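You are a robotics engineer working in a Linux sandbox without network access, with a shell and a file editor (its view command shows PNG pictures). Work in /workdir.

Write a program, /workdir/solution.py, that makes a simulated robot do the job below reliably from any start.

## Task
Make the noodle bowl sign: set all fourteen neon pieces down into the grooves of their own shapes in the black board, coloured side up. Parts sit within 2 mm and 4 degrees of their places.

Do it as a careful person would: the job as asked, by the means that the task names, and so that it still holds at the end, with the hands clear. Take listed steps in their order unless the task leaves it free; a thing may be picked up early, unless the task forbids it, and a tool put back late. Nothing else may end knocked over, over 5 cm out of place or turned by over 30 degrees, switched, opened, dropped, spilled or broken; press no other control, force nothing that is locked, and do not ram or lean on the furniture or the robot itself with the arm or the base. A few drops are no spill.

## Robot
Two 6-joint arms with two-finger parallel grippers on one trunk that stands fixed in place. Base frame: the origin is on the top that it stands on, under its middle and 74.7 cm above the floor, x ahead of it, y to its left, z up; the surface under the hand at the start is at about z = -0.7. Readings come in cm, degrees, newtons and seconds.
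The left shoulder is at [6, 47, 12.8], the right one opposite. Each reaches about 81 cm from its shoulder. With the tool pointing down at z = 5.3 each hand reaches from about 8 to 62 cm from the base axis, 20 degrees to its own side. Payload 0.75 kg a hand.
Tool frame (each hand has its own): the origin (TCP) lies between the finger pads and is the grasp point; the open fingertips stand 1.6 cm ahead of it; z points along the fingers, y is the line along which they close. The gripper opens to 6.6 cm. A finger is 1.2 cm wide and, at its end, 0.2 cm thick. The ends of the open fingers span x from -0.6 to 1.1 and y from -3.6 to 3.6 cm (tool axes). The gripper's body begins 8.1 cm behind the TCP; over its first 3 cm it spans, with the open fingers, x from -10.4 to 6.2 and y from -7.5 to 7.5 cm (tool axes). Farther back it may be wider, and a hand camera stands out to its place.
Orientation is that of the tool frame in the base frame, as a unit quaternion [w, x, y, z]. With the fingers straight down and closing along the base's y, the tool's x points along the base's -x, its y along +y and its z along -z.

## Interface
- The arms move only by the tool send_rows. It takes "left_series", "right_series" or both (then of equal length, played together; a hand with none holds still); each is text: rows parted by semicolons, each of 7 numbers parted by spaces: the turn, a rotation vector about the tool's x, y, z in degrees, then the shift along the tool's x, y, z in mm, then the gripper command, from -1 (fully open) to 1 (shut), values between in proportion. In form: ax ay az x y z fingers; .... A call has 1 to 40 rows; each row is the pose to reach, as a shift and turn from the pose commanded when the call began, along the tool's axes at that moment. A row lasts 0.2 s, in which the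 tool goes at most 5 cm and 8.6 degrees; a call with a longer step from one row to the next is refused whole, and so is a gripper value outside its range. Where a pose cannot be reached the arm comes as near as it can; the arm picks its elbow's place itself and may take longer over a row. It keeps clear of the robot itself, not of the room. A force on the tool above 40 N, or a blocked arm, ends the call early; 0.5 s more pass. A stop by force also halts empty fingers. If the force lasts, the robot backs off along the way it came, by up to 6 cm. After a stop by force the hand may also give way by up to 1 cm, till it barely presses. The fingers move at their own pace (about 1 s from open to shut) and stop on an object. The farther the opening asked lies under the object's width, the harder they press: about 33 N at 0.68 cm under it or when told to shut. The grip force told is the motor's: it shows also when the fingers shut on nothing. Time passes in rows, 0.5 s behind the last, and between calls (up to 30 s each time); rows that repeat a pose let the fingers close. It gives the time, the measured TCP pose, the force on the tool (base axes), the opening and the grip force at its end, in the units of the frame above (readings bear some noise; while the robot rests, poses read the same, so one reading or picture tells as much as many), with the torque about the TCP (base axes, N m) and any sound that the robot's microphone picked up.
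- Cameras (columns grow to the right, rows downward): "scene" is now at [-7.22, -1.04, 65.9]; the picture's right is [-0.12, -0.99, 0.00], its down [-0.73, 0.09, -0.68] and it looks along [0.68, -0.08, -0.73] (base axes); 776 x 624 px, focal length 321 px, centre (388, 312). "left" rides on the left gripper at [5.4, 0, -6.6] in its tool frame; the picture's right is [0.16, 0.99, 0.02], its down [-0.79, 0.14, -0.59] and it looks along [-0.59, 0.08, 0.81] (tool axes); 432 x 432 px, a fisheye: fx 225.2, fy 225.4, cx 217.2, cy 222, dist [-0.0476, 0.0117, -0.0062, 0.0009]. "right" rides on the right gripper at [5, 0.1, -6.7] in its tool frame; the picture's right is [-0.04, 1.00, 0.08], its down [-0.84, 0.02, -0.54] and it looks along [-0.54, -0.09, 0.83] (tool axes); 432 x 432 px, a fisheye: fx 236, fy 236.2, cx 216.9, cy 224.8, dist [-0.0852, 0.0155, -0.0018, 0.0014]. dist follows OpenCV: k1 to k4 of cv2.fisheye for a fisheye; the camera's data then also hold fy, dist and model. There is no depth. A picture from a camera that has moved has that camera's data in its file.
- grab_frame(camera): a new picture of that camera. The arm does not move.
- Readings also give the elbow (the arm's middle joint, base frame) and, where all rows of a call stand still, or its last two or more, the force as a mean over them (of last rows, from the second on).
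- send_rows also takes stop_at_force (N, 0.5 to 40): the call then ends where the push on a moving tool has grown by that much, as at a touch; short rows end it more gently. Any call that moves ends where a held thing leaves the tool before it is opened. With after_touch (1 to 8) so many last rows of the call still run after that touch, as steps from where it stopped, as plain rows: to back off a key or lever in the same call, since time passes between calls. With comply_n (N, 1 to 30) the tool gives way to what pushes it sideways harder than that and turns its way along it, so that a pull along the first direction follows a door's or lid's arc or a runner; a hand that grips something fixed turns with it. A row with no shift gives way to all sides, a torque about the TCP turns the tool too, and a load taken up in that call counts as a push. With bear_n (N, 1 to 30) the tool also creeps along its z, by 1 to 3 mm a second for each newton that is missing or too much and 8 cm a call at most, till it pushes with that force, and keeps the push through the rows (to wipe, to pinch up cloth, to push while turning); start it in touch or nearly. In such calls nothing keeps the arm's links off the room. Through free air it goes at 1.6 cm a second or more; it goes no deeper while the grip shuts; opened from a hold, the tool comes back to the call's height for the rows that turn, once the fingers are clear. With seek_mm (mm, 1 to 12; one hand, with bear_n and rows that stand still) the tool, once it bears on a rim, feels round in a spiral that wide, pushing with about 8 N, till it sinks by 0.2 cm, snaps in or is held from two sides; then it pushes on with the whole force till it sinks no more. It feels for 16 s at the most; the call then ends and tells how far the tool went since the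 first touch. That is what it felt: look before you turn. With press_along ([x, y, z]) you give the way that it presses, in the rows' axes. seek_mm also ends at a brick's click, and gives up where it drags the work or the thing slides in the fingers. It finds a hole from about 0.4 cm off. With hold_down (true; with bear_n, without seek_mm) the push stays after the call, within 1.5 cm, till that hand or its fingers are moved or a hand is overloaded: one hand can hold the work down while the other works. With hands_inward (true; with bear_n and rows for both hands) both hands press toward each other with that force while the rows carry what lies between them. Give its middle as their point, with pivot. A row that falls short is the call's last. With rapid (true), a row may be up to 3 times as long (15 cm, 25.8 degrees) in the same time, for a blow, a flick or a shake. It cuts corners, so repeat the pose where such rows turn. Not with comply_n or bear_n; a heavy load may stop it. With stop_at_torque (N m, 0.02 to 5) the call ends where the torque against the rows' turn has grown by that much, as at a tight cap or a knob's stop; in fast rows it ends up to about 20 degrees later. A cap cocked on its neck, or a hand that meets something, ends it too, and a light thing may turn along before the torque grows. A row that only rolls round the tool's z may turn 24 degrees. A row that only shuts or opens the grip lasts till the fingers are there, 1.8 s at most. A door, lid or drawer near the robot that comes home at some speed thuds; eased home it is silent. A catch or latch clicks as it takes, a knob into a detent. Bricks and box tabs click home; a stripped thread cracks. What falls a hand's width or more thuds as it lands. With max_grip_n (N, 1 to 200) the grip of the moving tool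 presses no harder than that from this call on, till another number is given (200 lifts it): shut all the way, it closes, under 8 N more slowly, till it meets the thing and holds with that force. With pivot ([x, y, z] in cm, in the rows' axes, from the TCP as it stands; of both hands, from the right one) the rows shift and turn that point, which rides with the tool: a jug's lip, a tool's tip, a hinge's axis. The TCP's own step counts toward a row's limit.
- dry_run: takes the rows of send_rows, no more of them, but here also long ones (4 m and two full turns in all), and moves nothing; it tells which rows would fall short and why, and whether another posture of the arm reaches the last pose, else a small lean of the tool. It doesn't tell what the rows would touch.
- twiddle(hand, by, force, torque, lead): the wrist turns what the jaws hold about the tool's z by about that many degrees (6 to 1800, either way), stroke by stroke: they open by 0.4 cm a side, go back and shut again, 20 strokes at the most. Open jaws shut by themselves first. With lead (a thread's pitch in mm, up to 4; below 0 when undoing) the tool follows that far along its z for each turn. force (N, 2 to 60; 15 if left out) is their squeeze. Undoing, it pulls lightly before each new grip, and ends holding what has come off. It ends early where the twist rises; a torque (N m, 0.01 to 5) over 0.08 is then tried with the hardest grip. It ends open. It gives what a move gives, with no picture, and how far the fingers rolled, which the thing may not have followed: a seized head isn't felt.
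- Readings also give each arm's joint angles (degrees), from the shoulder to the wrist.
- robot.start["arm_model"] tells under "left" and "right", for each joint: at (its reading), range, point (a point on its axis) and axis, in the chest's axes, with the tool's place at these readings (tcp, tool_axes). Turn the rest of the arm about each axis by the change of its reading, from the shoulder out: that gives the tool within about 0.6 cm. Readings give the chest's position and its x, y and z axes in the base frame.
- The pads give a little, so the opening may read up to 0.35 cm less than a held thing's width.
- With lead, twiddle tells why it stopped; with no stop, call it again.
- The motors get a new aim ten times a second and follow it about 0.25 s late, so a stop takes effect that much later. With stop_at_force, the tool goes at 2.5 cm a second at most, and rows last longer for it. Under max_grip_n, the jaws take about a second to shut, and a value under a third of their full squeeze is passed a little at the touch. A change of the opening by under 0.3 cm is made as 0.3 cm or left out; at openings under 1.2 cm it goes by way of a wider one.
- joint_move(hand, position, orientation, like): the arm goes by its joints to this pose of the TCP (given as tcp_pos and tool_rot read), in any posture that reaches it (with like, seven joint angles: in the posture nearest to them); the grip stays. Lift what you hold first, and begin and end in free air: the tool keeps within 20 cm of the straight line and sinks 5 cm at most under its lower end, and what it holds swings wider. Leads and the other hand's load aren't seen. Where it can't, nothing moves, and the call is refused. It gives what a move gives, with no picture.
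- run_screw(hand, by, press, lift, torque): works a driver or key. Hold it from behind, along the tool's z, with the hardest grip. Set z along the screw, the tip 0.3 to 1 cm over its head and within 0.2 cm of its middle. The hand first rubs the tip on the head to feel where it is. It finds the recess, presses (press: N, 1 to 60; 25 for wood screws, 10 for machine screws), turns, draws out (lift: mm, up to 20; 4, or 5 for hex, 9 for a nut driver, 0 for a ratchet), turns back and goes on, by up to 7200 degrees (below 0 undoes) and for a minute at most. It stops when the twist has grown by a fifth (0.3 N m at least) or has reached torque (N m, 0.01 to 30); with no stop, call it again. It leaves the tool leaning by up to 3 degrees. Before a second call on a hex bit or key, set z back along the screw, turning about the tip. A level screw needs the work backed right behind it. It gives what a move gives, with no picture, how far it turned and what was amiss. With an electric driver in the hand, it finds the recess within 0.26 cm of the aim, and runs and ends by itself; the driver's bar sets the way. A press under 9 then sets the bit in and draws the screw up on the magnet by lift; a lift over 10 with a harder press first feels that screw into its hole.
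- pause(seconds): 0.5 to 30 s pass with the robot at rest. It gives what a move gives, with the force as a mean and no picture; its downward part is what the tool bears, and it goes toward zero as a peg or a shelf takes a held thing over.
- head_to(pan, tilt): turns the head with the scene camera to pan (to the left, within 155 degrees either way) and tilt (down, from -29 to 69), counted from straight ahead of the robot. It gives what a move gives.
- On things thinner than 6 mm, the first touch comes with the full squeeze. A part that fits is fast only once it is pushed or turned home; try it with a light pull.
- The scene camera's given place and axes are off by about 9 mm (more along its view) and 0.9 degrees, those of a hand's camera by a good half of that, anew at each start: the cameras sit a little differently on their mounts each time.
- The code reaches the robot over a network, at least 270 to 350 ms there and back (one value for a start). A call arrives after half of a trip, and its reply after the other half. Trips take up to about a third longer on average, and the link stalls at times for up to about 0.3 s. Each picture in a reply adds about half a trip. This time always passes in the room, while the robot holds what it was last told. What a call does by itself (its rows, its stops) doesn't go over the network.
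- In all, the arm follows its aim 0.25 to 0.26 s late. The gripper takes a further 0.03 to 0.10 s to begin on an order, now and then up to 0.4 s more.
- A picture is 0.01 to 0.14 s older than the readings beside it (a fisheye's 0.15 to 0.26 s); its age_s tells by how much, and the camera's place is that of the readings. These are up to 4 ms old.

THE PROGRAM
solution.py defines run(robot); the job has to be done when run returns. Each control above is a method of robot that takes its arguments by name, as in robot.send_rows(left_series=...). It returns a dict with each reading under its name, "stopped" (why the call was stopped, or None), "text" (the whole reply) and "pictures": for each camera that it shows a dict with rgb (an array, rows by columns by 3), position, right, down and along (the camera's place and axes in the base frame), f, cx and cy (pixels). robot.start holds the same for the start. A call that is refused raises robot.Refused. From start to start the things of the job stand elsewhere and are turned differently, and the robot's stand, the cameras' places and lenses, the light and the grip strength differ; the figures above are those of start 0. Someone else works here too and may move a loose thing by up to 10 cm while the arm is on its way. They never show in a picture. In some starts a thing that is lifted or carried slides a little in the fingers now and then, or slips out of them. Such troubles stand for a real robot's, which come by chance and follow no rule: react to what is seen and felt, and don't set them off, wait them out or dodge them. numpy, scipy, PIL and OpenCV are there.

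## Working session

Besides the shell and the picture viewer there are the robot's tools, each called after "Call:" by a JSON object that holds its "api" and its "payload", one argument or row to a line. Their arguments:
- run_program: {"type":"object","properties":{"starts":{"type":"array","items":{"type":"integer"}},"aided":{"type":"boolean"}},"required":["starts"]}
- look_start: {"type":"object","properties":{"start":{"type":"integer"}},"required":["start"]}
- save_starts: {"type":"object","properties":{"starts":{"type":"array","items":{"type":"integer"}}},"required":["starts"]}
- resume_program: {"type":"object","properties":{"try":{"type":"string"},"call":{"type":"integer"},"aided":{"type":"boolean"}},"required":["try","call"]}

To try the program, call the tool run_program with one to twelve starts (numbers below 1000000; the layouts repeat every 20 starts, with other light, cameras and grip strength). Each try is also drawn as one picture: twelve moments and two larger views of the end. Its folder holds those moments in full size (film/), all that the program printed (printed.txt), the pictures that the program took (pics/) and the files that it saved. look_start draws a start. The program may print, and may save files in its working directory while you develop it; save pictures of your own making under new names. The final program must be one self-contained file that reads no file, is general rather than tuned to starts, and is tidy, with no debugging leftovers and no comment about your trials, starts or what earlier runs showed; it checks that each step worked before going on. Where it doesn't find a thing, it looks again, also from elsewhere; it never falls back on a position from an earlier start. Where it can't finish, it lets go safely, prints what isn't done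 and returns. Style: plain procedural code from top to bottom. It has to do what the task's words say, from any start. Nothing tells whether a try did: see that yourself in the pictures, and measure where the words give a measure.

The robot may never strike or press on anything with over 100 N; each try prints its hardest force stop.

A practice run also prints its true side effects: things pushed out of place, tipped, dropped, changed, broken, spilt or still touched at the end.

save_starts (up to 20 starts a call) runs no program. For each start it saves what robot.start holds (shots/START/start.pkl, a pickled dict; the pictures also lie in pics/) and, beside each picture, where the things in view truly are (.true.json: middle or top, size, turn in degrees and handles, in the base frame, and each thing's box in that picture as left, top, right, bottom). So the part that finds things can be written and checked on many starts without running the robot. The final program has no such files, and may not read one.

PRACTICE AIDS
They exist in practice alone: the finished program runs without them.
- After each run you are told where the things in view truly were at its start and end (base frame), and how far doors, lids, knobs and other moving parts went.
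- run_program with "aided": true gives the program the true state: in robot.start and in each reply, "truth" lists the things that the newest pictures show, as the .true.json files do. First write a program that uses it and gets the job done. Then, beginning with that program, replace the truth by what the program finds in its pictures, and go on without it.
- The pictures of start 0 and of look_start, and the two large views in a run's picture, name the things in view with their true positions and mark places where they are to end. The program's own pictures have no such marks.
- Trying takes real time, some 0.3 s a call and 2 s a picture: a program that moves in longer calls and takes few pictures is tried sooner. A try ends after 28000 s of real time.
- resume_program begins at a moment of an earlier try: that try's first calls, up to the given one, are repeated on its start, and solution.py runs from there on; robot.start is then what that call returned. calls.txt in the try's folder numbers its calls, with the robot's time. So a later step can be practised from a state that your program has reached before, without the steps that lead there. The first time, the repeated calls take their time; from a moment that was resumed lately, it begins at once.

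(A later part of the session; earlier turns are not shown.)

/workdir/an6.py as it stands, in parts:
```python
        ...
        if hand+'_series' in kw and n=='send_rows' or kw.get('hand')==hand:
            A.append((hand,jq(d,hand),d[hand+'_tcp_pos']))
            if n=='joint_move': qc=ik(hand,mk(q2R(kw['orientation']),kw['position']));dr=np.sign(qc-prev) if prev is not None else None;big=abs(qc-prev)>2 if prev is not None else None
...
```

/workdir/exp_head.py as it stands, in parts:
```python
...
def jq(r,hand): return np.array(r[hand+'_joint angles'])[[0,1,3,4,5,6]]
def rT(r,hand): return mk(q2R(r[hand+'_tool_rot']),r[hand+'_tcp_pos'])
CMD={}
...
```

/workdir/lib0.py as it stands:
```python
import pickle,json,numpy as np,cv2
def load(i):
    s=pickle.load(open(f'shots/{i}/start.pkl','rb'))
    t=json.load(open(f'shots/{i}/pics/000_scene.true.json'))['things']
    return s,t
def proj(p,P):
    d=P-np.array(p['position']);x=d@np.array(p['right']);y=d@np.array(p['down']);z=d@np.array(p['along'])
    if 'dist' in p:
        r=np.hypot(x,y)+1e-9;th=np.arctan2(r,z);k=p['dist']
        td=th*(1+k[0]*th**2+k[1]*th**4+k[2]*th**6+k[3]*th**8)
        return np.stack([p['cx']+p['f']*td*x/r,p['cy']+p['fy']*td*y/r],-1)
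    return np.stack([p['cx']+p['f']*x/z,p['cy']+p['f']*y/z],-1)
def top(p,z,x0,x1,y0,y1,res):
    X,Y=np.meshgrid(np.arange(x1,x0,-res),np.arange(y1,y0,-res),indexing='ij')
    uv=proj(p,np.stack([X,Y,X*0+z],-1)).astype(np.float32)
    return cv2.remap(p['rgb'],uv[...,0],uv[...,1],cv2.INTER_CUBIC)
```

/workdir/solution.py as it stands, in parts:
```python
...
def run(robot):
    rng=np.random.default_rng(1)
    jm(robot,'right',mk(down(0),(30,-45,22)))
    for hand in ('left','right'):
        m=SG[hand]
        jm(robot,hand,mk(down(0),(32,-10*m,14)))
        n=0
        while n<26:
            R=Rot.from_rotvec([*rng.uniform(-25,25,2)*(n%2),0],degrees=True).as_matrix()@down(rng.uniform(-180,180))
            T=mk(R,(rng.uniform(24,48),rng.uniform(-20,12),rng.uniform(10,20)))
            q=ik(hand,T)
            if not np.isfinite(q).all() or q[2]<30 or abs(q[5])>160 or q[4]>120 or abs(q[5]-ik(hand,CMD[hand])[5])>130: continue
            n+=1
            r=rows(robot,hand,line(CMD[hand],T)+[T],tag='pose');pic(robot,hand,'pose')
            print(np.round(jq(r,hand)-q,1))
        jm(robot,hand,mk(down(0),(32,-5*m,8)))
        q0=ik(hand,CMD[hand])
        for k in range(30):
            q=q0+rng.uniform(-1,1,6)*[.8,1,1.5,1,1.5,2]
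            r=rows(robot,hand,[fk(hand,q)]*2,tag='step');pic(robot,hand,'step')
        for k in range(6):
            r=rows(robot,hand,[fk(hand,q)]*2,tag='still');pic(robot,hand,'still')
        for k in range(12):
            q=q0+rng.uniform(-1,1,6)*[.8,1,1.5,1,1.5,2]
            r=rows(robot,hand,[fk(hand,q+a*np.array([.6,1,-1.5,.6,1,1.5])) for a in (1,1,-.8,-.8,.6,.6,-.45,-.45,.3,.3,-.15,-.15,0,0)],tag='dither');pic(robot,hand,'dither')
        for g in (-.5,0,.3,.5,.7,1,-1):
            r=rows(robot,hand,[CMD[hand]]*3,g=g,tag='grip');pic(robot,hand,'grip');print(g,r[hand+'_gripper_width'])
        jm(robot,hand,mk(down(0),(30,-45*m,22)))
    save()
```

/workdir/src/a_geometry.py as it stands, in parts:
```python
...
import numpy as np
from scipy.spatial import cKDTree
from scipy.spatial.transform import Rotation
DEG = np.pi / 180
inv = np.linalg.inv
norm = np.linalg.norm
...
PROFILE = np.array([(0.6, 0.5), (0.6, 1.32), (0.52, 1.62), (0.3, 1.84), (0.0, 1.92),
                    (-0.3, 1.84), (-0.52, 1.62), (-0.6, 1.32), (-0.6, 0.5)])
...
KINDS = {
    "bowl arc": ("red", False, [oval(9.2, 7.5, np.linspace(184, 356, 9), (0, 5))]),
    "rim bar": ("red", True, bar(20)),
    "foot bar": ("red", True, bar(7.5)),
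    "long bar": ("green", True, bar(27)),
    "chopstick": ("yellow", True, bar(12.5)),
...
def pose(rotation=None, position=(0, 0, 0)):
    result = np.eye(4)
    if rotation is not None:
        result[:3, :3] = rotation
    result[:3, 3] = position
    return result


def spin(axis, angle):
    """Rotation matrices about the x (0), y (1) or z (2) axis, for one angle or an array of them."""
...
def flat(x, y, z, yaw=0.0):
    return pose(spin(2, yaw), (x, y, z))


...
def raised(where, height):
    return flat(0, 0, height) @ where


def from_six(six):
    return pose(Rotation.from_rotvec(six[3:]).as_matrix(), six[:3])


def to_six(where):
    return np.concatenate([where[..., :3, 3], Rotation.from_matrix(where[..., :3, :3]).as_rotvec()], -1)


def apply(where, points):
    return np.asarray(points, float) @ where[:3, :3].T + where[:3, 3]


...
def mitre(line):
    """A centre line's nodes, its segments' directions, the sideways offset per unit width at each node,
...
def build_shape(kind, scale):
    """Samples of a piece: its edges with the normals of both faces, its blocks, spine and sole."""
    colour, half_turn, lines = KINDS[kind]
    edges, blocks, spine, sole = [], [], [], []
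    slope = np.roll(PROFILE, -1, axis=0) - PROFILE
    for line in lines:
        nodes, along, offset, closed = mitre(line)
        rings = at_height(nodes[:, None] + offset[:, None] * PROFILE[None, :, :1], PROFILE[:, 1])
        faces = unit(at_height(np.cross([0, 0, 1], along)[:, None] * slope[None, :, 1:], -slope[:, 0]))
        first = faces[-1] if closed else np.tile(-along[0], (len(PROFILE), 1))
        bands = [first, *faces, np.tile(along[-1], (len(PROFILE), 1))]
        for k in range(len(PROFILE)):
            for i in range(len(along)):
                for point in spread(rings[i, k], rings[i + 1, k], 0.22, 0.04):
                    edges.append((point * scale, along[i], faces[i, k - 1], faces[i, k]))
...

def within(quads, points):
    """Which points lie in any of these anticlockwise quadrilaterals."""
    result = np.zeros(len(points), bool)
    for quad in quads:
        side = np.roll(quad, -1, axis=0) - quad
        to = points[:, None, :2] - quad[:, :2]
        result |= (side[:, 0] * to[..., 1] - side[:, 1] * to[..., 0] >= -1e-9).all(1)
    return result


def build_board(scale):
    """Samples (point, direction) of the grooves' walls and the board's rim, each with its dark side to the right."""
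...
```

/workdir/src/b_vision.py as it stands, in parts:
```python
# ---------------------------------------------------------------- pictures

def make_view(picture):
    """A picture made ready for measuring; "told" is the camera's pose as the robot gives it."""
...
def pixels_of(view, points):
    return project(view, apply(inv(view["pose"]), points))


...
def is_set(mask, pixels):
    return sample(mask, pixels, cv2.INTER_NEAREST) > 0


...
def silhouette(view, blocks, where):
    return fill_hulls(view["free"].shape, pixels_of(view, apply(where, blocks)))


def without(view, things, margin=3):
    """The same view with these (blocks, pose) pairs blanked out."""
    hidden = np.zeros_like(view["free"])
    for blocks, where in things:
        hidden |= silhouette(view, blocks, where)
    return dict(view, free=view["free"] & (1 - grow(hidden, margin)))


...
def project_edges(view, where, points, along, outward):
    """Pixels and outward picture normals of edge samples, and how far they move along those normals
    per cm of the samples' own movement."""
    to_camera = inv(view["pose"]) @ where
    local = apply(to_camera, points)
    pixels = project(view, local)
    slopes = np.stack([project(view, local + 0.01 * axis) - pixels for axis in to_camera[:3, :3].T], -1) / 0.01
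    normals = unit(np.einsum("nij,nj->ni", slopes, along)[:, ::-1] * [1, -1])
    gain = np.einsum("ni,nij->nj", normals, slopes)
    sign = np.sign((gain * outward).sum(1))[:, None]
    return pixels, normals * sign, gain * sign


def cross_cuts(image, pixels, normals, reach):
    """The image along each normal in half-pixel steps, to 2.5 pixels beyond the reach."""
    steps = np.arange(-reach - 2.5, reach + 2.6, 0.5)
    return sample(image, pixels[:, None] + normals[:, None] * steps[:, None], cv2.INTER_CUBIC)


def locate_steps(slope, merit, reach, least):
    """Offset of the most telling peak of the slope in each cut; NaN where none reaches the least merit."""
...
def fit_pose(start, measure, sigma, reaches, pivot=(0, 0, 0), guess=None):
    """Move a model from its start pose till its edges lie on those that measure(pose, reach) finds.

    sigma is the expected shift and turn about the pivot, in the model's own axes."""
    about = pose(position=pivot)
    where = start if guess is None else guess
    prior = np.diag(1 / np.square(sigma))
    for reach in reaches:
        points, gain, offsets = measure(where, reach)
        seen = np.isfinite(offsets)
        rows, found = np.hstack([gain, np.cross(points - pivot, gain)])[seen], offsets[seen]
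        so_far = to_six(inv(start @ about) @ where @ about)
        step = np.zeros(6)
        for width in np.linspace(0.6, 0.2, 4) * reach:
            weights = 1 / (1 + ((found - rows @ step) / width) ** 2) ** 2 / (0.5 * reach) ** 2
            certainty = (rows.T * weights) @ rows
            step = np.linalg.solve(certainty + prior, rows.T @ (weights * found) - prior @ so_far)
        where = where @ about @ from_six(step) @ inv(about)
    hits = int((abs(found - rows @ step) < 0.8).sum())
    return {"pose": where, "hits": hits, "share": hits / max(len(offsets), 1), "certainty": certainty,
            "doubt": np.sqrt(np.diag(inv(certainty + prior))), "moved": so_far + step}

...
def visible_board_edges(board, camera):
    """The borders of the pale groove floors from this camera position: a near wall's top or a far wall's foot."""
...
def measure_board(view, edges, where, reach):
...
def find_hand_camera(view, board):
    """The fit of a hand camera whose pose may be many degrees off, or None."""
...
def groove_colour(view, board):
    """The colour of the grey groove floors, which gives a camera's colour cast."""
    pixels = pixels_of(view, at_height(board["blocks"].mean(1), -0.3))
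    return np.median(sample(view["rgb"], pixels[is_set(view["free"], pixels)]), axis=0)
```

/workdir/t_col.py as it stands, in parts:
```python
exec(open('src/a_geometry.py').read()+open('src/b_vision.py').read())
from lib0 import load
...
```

View /workdir/v/m.png

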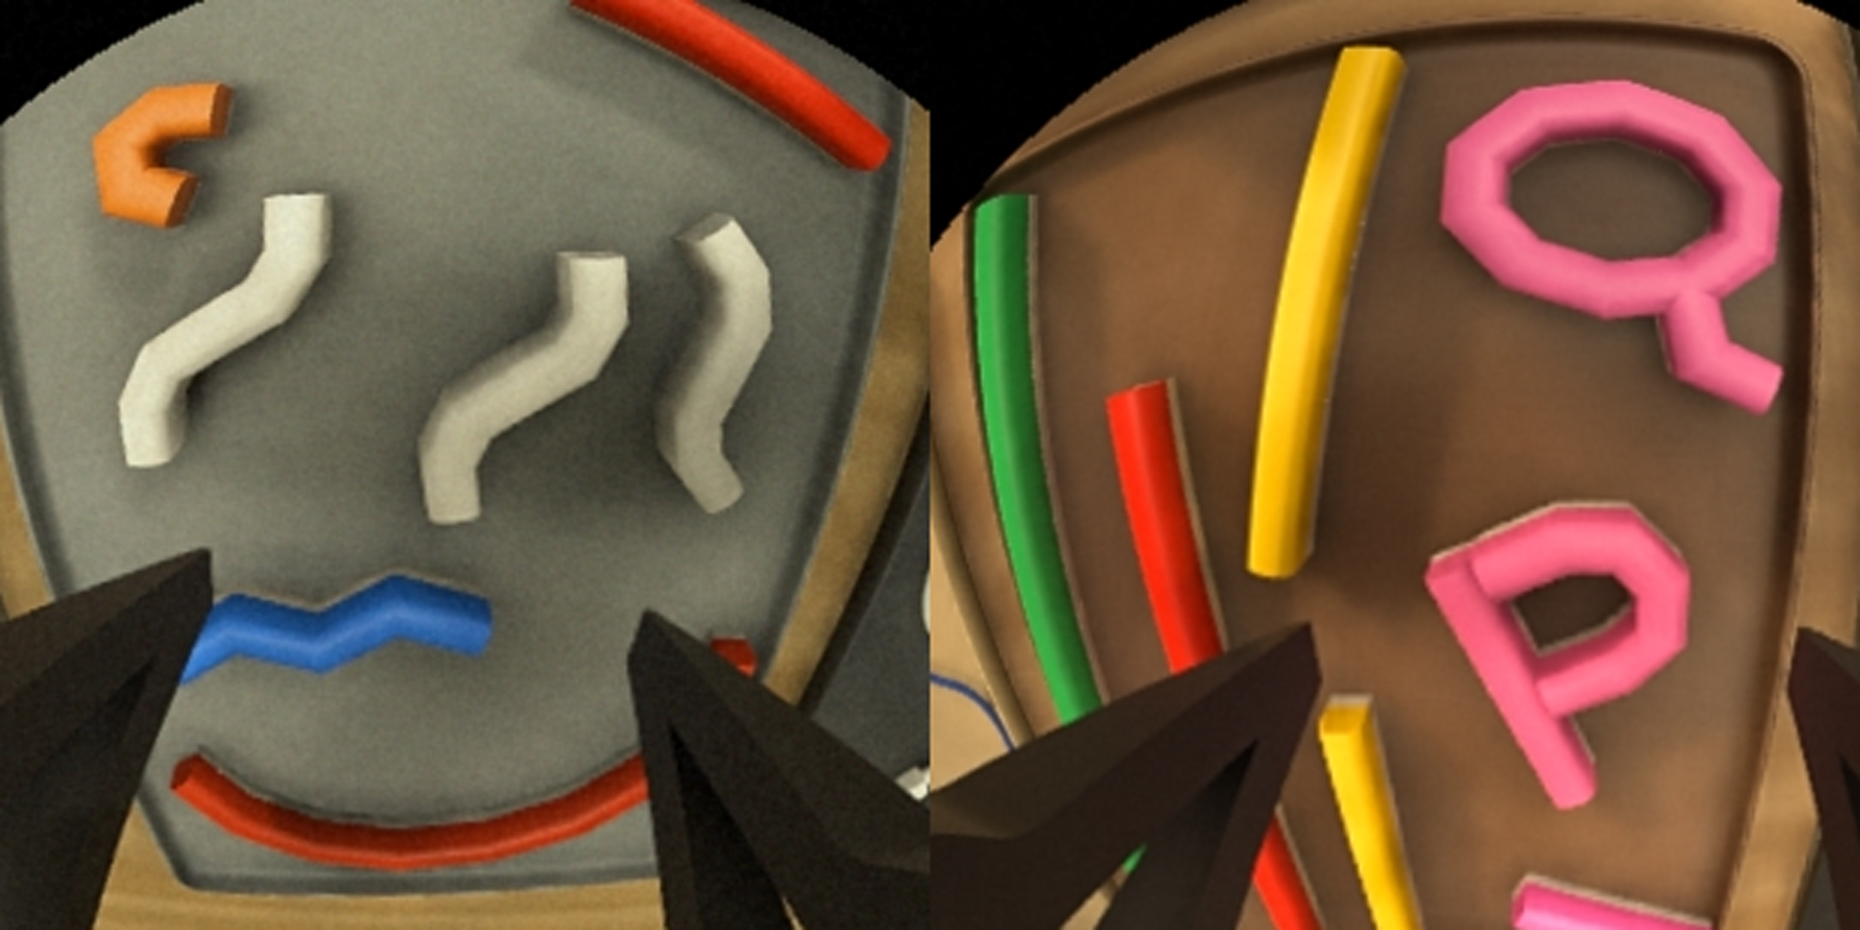

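```bash
cd /workdir && python3 - <<'EOF'
s=open('src/a_geometry.py').read()
s=s.replace('''    slope = np.roll(PROFILE, -1, axis=0) - PROFILE
''','''    profile = PROFILE.copy()
    if colour == "white":
        profile[[0, -1], 1] = 0
    slope = np.roll(profile, -1, axis=0) - profile
''')
a=s.index('    for line in lines:\n        nodes, along, offset, closed = mitre(line)');b=s.index('def within')
s=s[:a]+s[a:b].replace('PROFILE','profile')+s[b:]
open('src/a_geometry.py','w').write(s)
EOF
cat > src/c_pieces.py <<'EOF'
# ---------------------------------------------------------------- the pieces in pictures

# colour: (hue, its tolerance, least saturation, most saturation, least brightness against the groove floors)
COLOURS = {"red": (3, 15, 0.56, 2, 0.3), "orange": (27, 13, 0.52, 2, 0.45), "yellow": (50, 15, 0.48, 2, 0.45),
           "green": (136, 35, 0.28, 2, 0.25), "blue": (219, 25, 0.42, 2, 0.3), "pink": (-29, 24, 0.24, 0.72, 0.45)}


def ramp(values, middle, width):
    return np.clip((values - middle) / width + 0.5, 0, 1)


def likeness(balanced, colour):
    """How much white-balanced pixels look like this colour, from 0 to 1."""
    hue, saturation, value = cv2.split(cv2.cvtColor(np.maximum(balanced, 1e-3), cv2.COLOR_RGB2HSV))
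    if colour == "white":
        return ramp(saturation, 0.2, -0.1) * ramp(value, 0.7, 0.3)
    middle, tolerance, palest, deepest, darkest = COLOURS[colour]
    return (ramp(abs((hue - middle + 180) % 360 - 180), tolerance, -8) * ramp(saturation, palest, 0.16)
            * ramp(saturation, deepest, -0.1) * ramp(value, darkest, 0.2))


def tint(balanced, colour):
    """The amount of a colour in white-balanced pixels; being linear, it is steepest right on an outline."""
    if colour == "white":
        return balanced.min(-1)
    return balanced @ np.cos((COLOURS[colour][0] - np.array([0, 120, 240])) * DEG)


def measure_piece(view, shape, where, reach):
    points, along, face, other = shape["edges"].transpose(1, 0, 2)
    sight = (inv(where) @ view["pose"])[:3, 3] - points
    outline = (sight * face).sum(1) * (sight * other).sum(1) < 0
    pixels, normals, gain = project_edges(view, where, points[outline], along[outline], (face + other)[outline])
    usable = is_set(view["free"], pixels) & ~is_set(silhouette(view, shape["blocks"], where), pixels + 2.5 * normals)
    if not usable.any():
        return np.zeros((0, 3)), np.zeros((0, 3)), np.zeros(0)
    cuts = cross_cuts(view["rgb"], pixels[usable], normals[usable], reach) / view["white"]
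    amount, like = tint(cuts, shape["colour"]), likeness(cuts, shape["colour"])
    drop = amount[:, 3:-5] - amount[:, 5:-3]
    merit = drop / np.maximum(amount[:, 3:-5], 0.3) * np.maximum(like[:, :-8], like[:, 2:-6])
    if shape["colour"] != "white":
        merit *= 1 - 0.8 * like[:, 8:]
    return points[outline][usable], gain[usable], locate_steps(drop, merit, reach, 0.035)


def fit_piece(views, shape, start, sigma, reaches, pivot=(0, 0, 0), guess=None):
    def measure(where, reach):
        return [np.concatenate(part) for part in zip(*(measure_piece(view, shape, where, reach) for view in views))]
    return fit_pose(start, measure, sigma, reaches, pivot, guess)

EOF
cat > src/d_arm.py <<'EOF'
# ---------------------------------------------------------------- the arms' geometry

UPPER_ARM = np.array([5.96, 0, 30.0])
FOREARM = 30.0
HAND_LENGTH = 19.97
ELBOW_SET = np.arctan2(UPPER_ARM[0], UPPER_ARM[2])
JOINT_LOW = np.array([-120, -85, 25, -120, 15, -166]) * DEG
JOINT_HIGH = np.array([120, 66, 170, 120, 118, 166]) * DEG
FINGER_TIP = 1.6
# Expected errors of an arm's model: its base, its joints' zeros, its camera's mount, the droop of its wrist.
MODEL_SIGMA = np.array([2.0] * 3 + [3 * DEG] * 3 + [2 * DEG] * 3 + [6 * DEG] * 3
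                       + [0.5] * 3 + [1 * DEG] * 3 + [0.4 * DEG])


def shoulder_of(side):
    return np.array([6, -47 * side, 12.8])


def forward(side, joints):
    """Tool poses in the base frame for joint angles; side is -1 for the left arm and 1 for the right."""
    waist, lift, elbow, roll, bend, twist = np.moveaxis(joints, -1, 0)
    upper = spin(2, side * waist) @ spin(1, lift)
    fore = upper @ spin(1, elbow)
    result = np.tile(np.eye(4), waist.shape + (1, 1))
    result[..., :3, :3] = fore @ spin(2, side * roll) @ spin(1, bend) @ spin(2, side * twist)
    result[..., :3, 3] = shoulder_of(side) + upper @ UPPER_ARM + FOREARM * fore[..., 2] + HAND_LENGTH * result[..., :3, 2]
    return result


def backward(side, tool):
    """Joint angles for tool poses in the base frame; beyond its reach the arm is stretched out."""
    wrist = tool[..., :3, 3] - HAND_LENGTH * tool[..., :3, 2] - shoulder_of(side)
    upper = norm(UPPER_ARM)
    crook = np.arccos(np.clip(((wrist ** 2).sum(-1) - upper ** 2 - FOREARM ** 2) / (2 * upper * FOREARM), -1, 1))
    waist = np.arctan2(wrist[..., 1], wrist[..., 0])
    slant = (np.arctan2(norm(wrist[..., :2], axis=-1), wrist[..., 2])
             - np.arctan2(FOREARM * np.sin(crook), upper + FOREARM * np.cos(crook)))
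    hand = np.swapaxes(spin(2, waist) @ spin(1, slant + crook), -1, -2) @ tool[..., :3, :3]
    return np.stack([side * waist, slant - ELBOW_SET, crook + ELBOW_SET,
                     side * np.arctan2(hand[..., 1, 2], hand[..., 0, 2]), np.arccos(np.clip(hand[..., 2, 2], -1, 1)),
                     side * np.arctan2(hand[..., 2, 1], -hand[..., 2, 0])], -1)


def tool_at(arm, joints):
    """Where the tool truly is at these joint readings."""
    true = joints + arm["model"][6:12]
    true[..., 4] += arm["model"][18] * np.sin(joints[..., [1, 2, 4]].sum(-1))
    return arm["base"] @ from_six(arm["model"][:6]) @ forward(arm["side"], true)


def joints_for(arm, tool):
    """The joint readings at which the tool truly has this pose."""
    joints = backward(arm["side"], inv(arm["base"] @ from_six(arm["model"][:6])) @ tool) - arm["model"][6:12]
    joints[..., 4] -= arm["model"][18] * np.sin(joints[..., [1, 2, 4]].sum(-1))
    return joints


def tool_of(arm):
    return tool_at(arm, arm["joints"])


def mount_of(arm):
    return from_six(arm["model"][12:18]) @ arm["mount"]


def slack_of(joints):
    """How far the joints are from the nearest of their limits."""
    return np.minimum(joints - JOINT_LOW, JOINT_HIGH - joints).min(-1)


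def lags_at(joints):
    """How far each joint droops from its command under the arm's weight, and how far friction lets it trail."""
    upper, fore, hand = np.sin([joints[1] + ELBOW_SET, joints[1] + joints[2], joints[1] + joints[2] + joints[4]])
    droop = [0, 0.79 * upper + 0.75 * fore + 0.22 * hand, 0.55 * fore + 0.16 * hand, 0, 0.4 * hand, 0]
    return np.array(droop) * DEG, np.array([0.22, 0.49 + 0.42 * max(upper, 0), 0.45, 0.18, 0.12, 0.4]) * DEG


def pointing_down(position, yaw, tilt=0.0):
    """A tool pose whose camera side faces the given way; a positive tilt raises the camera."""
    return pose(spin(2, yaw) @ spin(0, np.pi) @ spin(1, tilt), position)


def finger_blocks(width):
    """The fingers as they show in pictures: convex blocks in the tool's frame."""
    sections = [(1.5, -0.15, 0.9, 0.2), (-3.0, -0.75, 2.1, 1.4), (-4.2, -1.2, 2.4, 3.3), (-8.0, -1.5, 2.6, 3.3)]
    rings = [[(x, width / 2 + y, z) for x in (back, front) for y in (0, thick)] for z, back, front, thick in sections]
    blocks = np.array([a + b for a, b in zip(rings, rings[1:])])
    return np.vstack([blocks, blocks * [1, -1, 1]])

# ---------------------------------------------------------------- moving


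def told_tool(reply, hand):
    w, x, y, z = reply[hand + "_tool_rot"]
    return pose(Rotation.from_quat([x, y, z, w]).as_matrix(), reply[hand + "_tcp_pos"])


def take_readings(arm, reply):
    arm["joints"] = backward(arm["side"], told_tool(reply, arm["hand"]))
    arm["width"] = reply[arm["hand"] + "_gripper_width"]


def make_arm(robot, hand):
    tool = told_tool(robot.start, hand)
    arm = {"robot": robot, "hand": hand, "side": 1 if hand == "right" else -1, "base": np.eye(4),
           "model": np.zeros(len(MODEL_SIGMA)), "mount": inv(tool) @ make_view(robot.start["pictures"][hand])["told"],
           "command": None, "opening": 6.6, "sightings": [], "white": None}
    take_readings(arm, robot.start)
    return arm


def restate_command(arm):
    """Rows count from the commanded pose; where that is not known, command the pose that the arm has."""
    command = raised(forward(arm["side"], arm["joints"] - lags_at(arm["joints"])[0]), 0.2)
    x, y, z, w = Rotation.from_matrix(command[:3, :3]).as_quat().tolist()
    take_readings(arm, arm["robot"].joint_move(hand=arm["hand"], position=command[:3, 3].tolist(),
                                               orientation=[w, x, y, z]))
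    arm["command"] = command


def send(arm, commands, openings=None, **options):
    """Play these joint commands, one a row. Tells whether they ran to their end."""
    poses = forward(arm["side"], np.array(commands))
    openings = np.broadcast_to(arm["opening"] if openings is None else openings, len(poses))
    for first in range(0, len(poses), 40):
        if arm["command"] is None:
            restate_command(arm)
        part = slice(first, first + 40)
        six = to_six(inv(arm["command"]) @ poses[part])
        rows = np.column_stack([six[:, 3:] / DEG, six[:, :3] * 10, 1 - openings[part] / 3.3])
        series = ";".join(" ".join(f"{value:.3f}" for value in row) for row in rows)
        reply = arm["robot"].send_rows(**{arm["hand"] + "_series": series}, **options)
        take_readings(arm, reply)
        arm["command"], arm["opening"] = poses[part][-1], openings[part][-1]
        if reply["stopped"]:
            arm["command"] = None
            return False
    return True


def between(start, end, step):
    """Poses from start (left out) to end, at most a step and a matching turn apart."""
    turn = to_six(inv(start) @ end)[3:]
    count = 1 + int(max(norm(end[:3, 3] - start[:3, 3]) / step, norm(turn) / (6.5 * DEG)))
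    return [pose(start[:3, :3] @ Rotation.from_rotvec(turn * share).as_matrix(),
                 start[:3, 3] + share * (end[:3, 3] - start[:3, 3])) for share in np.arange(1, count + 1) / count]


def follow(arm, path, openings=None, **options):
    """Move the tool through these true poses, leading each joint by its droop and most of its friction."""
    commands, before = [], arm["joints"]
    for joints in joints_for(arm, np.array(path)):
        droop, friction = lags_at(joints)
        arm["lead"] = 0.8 * friction * np.clip((joints - before) / (0.03 * DEG), -1, 1)
        commands.append(joints - droop + arm["lead"])
        before = joints
    return send(arm, commands, openings, **options)


def miss_of(arm, target, radius=5.0):
    """How far points within a radius of the tool are from where the target would have them."""
    six = to_six(inv(target) @ tool_of(arm))
    return max(norm(six[:3]), radius * norm(six[3:]))


def settle(arm, target, tolerance, tries=5):
    """Nudge the joints through their friction till the tool is within the tolerance of the target."""
    wanted = joints_for(arm, target)
    droop, friction = lags_at(wanted)
    for _ in range(tries):
        if miss_of(arm, target) < tolerance:
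            return True
        error = wanted - arm["joints"]
        lead = np.where(error * arm["lead"] > 0, arm["lead"] + 0.8 * error, 0.8 * friction * np.sign(error))
        lead = np.clip(lead, -friction - 0.6 * DEG, friction + 0.6 * DEG)
        arm["lead"] = lead * (abs(error) * (50, 50, 35, 20, 20, 5) > tolerance / 3)
        if not send(arm, [wanted - droop + arm["lead"]] * 2):
            return False
    return miss_of(arm, target) < tolerance

# ---------------------------------------------------------------- calibration


def hand_view(arm):
    """A new picture of this arm's camera, posed by the arm's model, with the fingers blanked out."""
    view = make_view(arm["robot"].grab_frame(camera=arm["hand"])["pictures"][arm["hand"]])
    arm["joints"] = backward(arm["side"], view["told"] @ inv(arm["mount"]))
    view.update(pose=tool_of(arm) @ mount_of(arm), joints=arm["joints"], white=arm["white"])
    return without(view, [(finger_blocks(arm["width"]), tool_of(arm))], 4 if len(arm["sightings"]) > 5 else 16)


def note_sighting(arm, view, fit, scale):
    """Keep a camera pose that was measured on the board, at scale 1, with weights for how well it is known."""
    spread_of_fit = inv(fit["certainty"] + np.eye(6)) + np.diag(np.repeat([0.03, 0.1 * DEG], 3) ** 2)
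    camera = pose(fit["camera"][:3, :3], fit["camera"][:3, 3] / scale)
    arm["sightings"].append((view["joints"], camera, np.linalg.cholesky(inv(spread_of_fit)).T))


def solve_models(arms, scale, scale_sigma):
    """Fit the arms' models to all their sightings. Returns the board's scale."""
    arms = [arm for arm in arms if arm["sightings"]]
    data = [[np.array(part) for part in zip(*arm["sightings"])] for arm in arms]

    def errors(unknowns):
        parts = []
        for arm, (joints, seen, weights), model in zip(arms, data, unknowns[1:].reshape(len(arms), -1)):
            arm["model"] = model * MODEL_SIGMA
            cameras = tool_at(arm, joints) @ mount_of(arm)
            shifts = cameras[:, :3, 3] - seen[:, :3, 3] * (scale + unknowns[0] * scale_sigma)
            turns = Rotation.from_matrix(cameras[:, :3, :3] @ seen[:, :3, :3].transpose(0, 2, 1)).as_rotvec()
            parts.append(3 * np.arcsinh(np.einsum("nij,nj->ni", weights, np.hstack([shifts, turns])).ravel() / 3))
        return np.concatenate([unknowns, *parts])

    best = least_squares(errors, np.concatenate([[0], *(arm["model"] / MODEL_SIGMA for arm in arms)]), method="lm").x
    errors(best)
    return scale + best[0] * scale_sigma

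EOF
sed -i 's/^from scipy.spatial import cKDTree/from scipy.optimize import least_squares\nfrom scipy.spatial import cKDTree/' src/a_geometry.py
cat > dev.py <<'EOF'
import glob,pickle,time,sys
exec(''.join(open(f).read()+'\n' for f in sorted(glob.glob('/workdir/src/*.py'))))
from lib0 import load
np.set_printoptions(linewidth=200,suppress=True,precision=2)
NM={'neon chopstick bar':'chopstick','neon letter p':'letter P','neon letter h':'letter H','neon letter o':'letter O'}
_C={k:(lambda so:(so.min(0)+so.max(0))/2)(build_shape(k,1)['sole']) for k in KINDS}
def truth(t):
    b=t[0];sc=(b['size'][0]+b['size'][1])/70;B=flat(*b['centre'][:2],b['foot_top_z'][1],b['yaw']*DEG);out=[]
    for x in t:
        if x['name'].startswith('neon'):
            k=NM.get(x['name'],x['name'][5:]);c=_C[k]*sc
            out.append((k,inv(B)@flat(*x['centre'][:2],x['foot_top_z'][0],x['yaw']*DEG)@flat(-c[0],-c[1],0)))
    return sc,B,out
def six(T): return to_six(T)*[10,10,10,1/DEG,1/DEG,1/DEG]
def overlay(view,items=(),board=None,k=2,reach=3):
    im=view['rgb'].copy();im[view['free']==0]=im[view['free']==0]*.8+[0,0,50]
    im=cv2.resize(np.clip(im,0,255).astype(np.uint8),None,fx=k,fy=k,interpolation=cv2.INTER_CUBIC)
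    def dots(px,off):
        for p,o in zip(px,off):
            cv2.circle(im,tuple(np.round(((p+.5)*k-.5)*8).astype(int)),6,(0,255,255) if abs(o)<.8 else (255,0,255) if np.isfinite(o) else (0,0,255),-1,cv2.LINE_AA,3)
    for sh,T in items:
        p,g,o=measure_piece(view,sh,T,reach);dots(pixels_of(view,apply(T,p)),o)
    if board:
        p,g,o=measure_board(view,visible_board_edges(board,view['pose'][:3,3]),np.eye(4),reach);dots(pixels_of(view,p),o)
    return im
def sheet(ims,n,name='v/m.png'):
    ims=list(ims)
    while len(ims)%n: ims.append(ims[0]*0)
    cv2.imwrite(name,np.vstack([np.hstack(ims[i:i+n]) for i in range(0,len(ims),n)])[...,::-1])
EOF
cat > t_cal.py <<'EOF'
from dev import *
class R:
    def grab_frame(s,camera): return s.r
out=[]
for run,st in(('003_start0',0),('004_start0',0),('004_start7',7)):
    L=pickle.load(open(f'runs/{run}/log.pkl','rb'));s,t=load(st);sc,B,P=truth(t);rb=R();rb.start=s;bd=build_board(sc);arms=[]
    for hand in('left','right'):
        arm=make_arm(rb,hand);arm['base']=inv(B);arms.append(arm)
        ps=[l[3] for l in L if hand in l[3]['pictures'] and l[2] in('','pose')];t0=time.time()
        for r in ps:
            rb.r=r;v=hand_view(arm)
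            if abs(v['pose'][:2,3]).max()>24: continue
            f=find_hand_camera(v,bd)
            if not f: print('none');continue
            if arm['white'] is None: arm['white']=groove_colour(dict(v,pose=f['camera']),bd)
            if run=='004_start7' and hand=='left' and len(arm['sightings'])<14: print(six(mount_of(arm)@inv(v['pose'])@f['camera']@inv(mount_of(arm))),f['hits'],round(f['share'],2))
            note_sighting(arm,v,f,sc);s2=solve_models([arm],sc,.05)
        print(run,hand,sc,s2,arm['model']/np.where(MODEL_SIGMA<.2,DEG,1),time.time()-t0)
        for r in ps:
            rb.r=r;out.append((run,hand,hand_view(arm),sc,P))
pickle.dump(out,open('/tmp/views1.pkl','wb'))
EOF
python3 t_cal.py
```

```text
003_start0 left 1.0314285714285714 1.0309053589371129 [-0.87 -0.47 -0.23  0.54 -0.16 -0.84  1.03  0.35 -0.47 -6.51 -0.07  1.    0.22  0.03  0.04 -0.76 -0.81 -0.03  0.03] 0.4664740562438965
003_start0 right 1.0314285714285714 1.0325196873743698 [ 0.   -0.44 -0.26  0.07  0.1  -0.49 -0.18 -0.19  0.13  3.5  -1.72  2.32  0.22  0.35 -0.01  0.34  0.15  0.06  0.  ] 0.4162139892578125
004_start0 left 1.0314285714285714 1.0337867476613076 [-0.97 -0.53 -0.8   0.9   0.19 -0.6   1.   -0.21 -0.33 -6.65 -0.15  0.73  0.23  0.04 -0.34 -0.77 -0.78 -0.02 -0.06] 1.377134084701538
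004_start0 right 1.0314285714285714 1.0335671151670678 [ 0.01 -0.47  0.12  0.17 -0.06 -0.51 -0.19  0.05 -0.04  3.53 -1.63  2.3   0.2   0.37  0.29  0.35  0.19  0.06 -0.09] 1.5909888744354248
[ 1.16 -7.93  7.4  -0.16 -4.37  1.88] 742 0.98
[ 1.46 -3.65 -0.21 -0.26  0.73 -0.22] 1031 1.0
[ 1.76  0.79 -2.43  0.25 -0.11  0.02] 844 0.99
[ 0.02 -1.13 -1.63 -0.06 -0.07  0.07] 641 0.97
[ 0.26  0.24 -0.56 -0.03 -0.   -0.02] 890 0.99
[ 0.67  1.73  0.22  0.02 -0.26 -0.1 ] 278 0.99
[ 0.34  0.35  0.11  0.11 -0.1   0.01] 957 0.98
[ 0.41 -0.    0.23 -0.09 -0.22  0.01] 565 0.98
[-0.34  0.09 -0.01  0.13  0.09  0.03] 583 0.98
[-0.19  0.31 -0.1  -0.03 -0.    0.03] 723 1.0
[ 0.16  0.01  0.33 -0.02  0.02 -0.03] 534 0.99
[ 0.61 -0.42 -0.1  -0.2  -0.05  0.03] 341 0.91
[-0.5   0.29 -0.25  0.07  0.07  0.02] 903 1.0
[ 0.19 -0.03  0.33  0.13  0.    0.  ] 655 0.99
004_start7 left 1.04 1.0415251061522528 [-0.69 -0.35 -0.37  0.38  0.03 -0.39  0.7  -0.19  0.17 -4.07 -1.3  -0.35  0.24 -0.05  0.49 -0.57 -0.14  0.01 -0.14] 1.5832598209381104
004_start7 right 1.04 1.0413916518091328 [ 0.3  -0.18 -0.26 -0.27  0.19  0.38 -0.05 -0.29  0.05 -0.53  1.61  0.5   0.23  0.04 -0.38  0.08 -0.05  0.01 -0.04] 1.6052544116973877
```

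```bash
cd /workdir && ls src && cat > t_pc.py <<'EOF'
from dev import *
V=pickle.load(open('/tmp/views1.pkl','rb'))
A=[v for v in V if v[0]=='003_start0']
ims=[]
for run,hand,v,sc,P in (A[8],A[18]):
    items=[]
    for k,T in P:
        sh=build_shape(k,sc)
        if len(measure_piece(v,sh,T,3)[0])<30: continue
        t0=time.time()
        f=fit_piece([v],sh,T,[.5,.5,.3,1*DEG,1*DEG,5*DEG],(8,6,4,3,2,2))
        print(hand,k,f['hits'],round(f['share'],2),six(inv(T)@f['pose']),f['doubt']*[10,10,10,57,57,57],round(time.time()-t0,3))
        items.append((sh,f['pose']))
    ims.append(overlay(v,items))
sheet(ims,2)
EOF
python3 t_pc.py
```

```text
a_geometry.py
b_vision.py
c_pieces.py
d_arm.py
left bowl arc 196 1.0 [1.5  0.37 0.58 0.44 0.03 0.74] [0.38 0.58 0.43 0.37 0.65 0.73] 0.009
left foot bar 31 1.0 [-0.58  1.7   0.13  0.    0.    0.92] [1.74 1.12 2.75 0.99 0.99 0.92] 0.005
left zigzag 91 1.0 [-0.66  0.29 -0.04 -0.02 -0.11  0.05] [0.29 0.85 1.1  0.96 0.93 0.78] 0.006
left steam wave 70 0.66 [-0.99 -0.96  0.15  0.02 -0.11  0.13] [0.6  0.52 1.16 0.9  0.89 0.59] 0.006
left steam wave 98 0.92 [-0.57 -0.04  0.67  0.24  0.11 -0.43] [0.22 0.22 0.7  0.86 0.79 0.38] 0.006
left steam wave 116 0.84 [-0.64 -0.27  0.91 -0.02  0.19  0.37] [0.17 0.3  0.77 0.76 0.7  0.25] 0.007
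left accent hook 57 0.98 [ 0.87  0.43  0.93 -0.06 -0.01  0.56] [0.38 0.35 1.15 0.97 0.98 1.02] 0.005
right rim bar 136 0.99 [ 0.99 -0.83  1.01  0.03  0.09 -0.11] [0.29 0.68 1.02 0.97 0.56 0.38] 0.007
right chopstick 134 0.99 [-1.04  0.57  1.06 -0.02 -0.14  0.51] [1.49 0.56 1.46 0.92 0.63 0.29] 0.007
right chopstick 131 0.96 [-0.53  0.25  1.03 -0.2   0.1   0.19] [0.33 0.22 0.57 0.8  0.9  0.32] 0.006
right long bar 112 1.0 [ 0.    0.37  1.39 -0.08 -0.25 -0.07] [5.   1.59 1.62 0.98 0.9  0.91] 0.007
right letter P 157 0.93 [-1.07 -0.47  1.47 -0.07 -0.01 -0.01] [0.18 0.31 0.51 0.62 0.75 0.28] 0.007
right letter H 177 0.95 [-1.1  -0.49  2.65 -0.07  0.09  0.47] [0.94 0.48 0.71 0.47 0.46 0.44] 0.007
right letter O 179 0.97 [ 0.93 -0.19  1.67 -0.08  0.01  0.72] [0.16 0.16 0.38 0.86 0.72 0.26] 0.008
```

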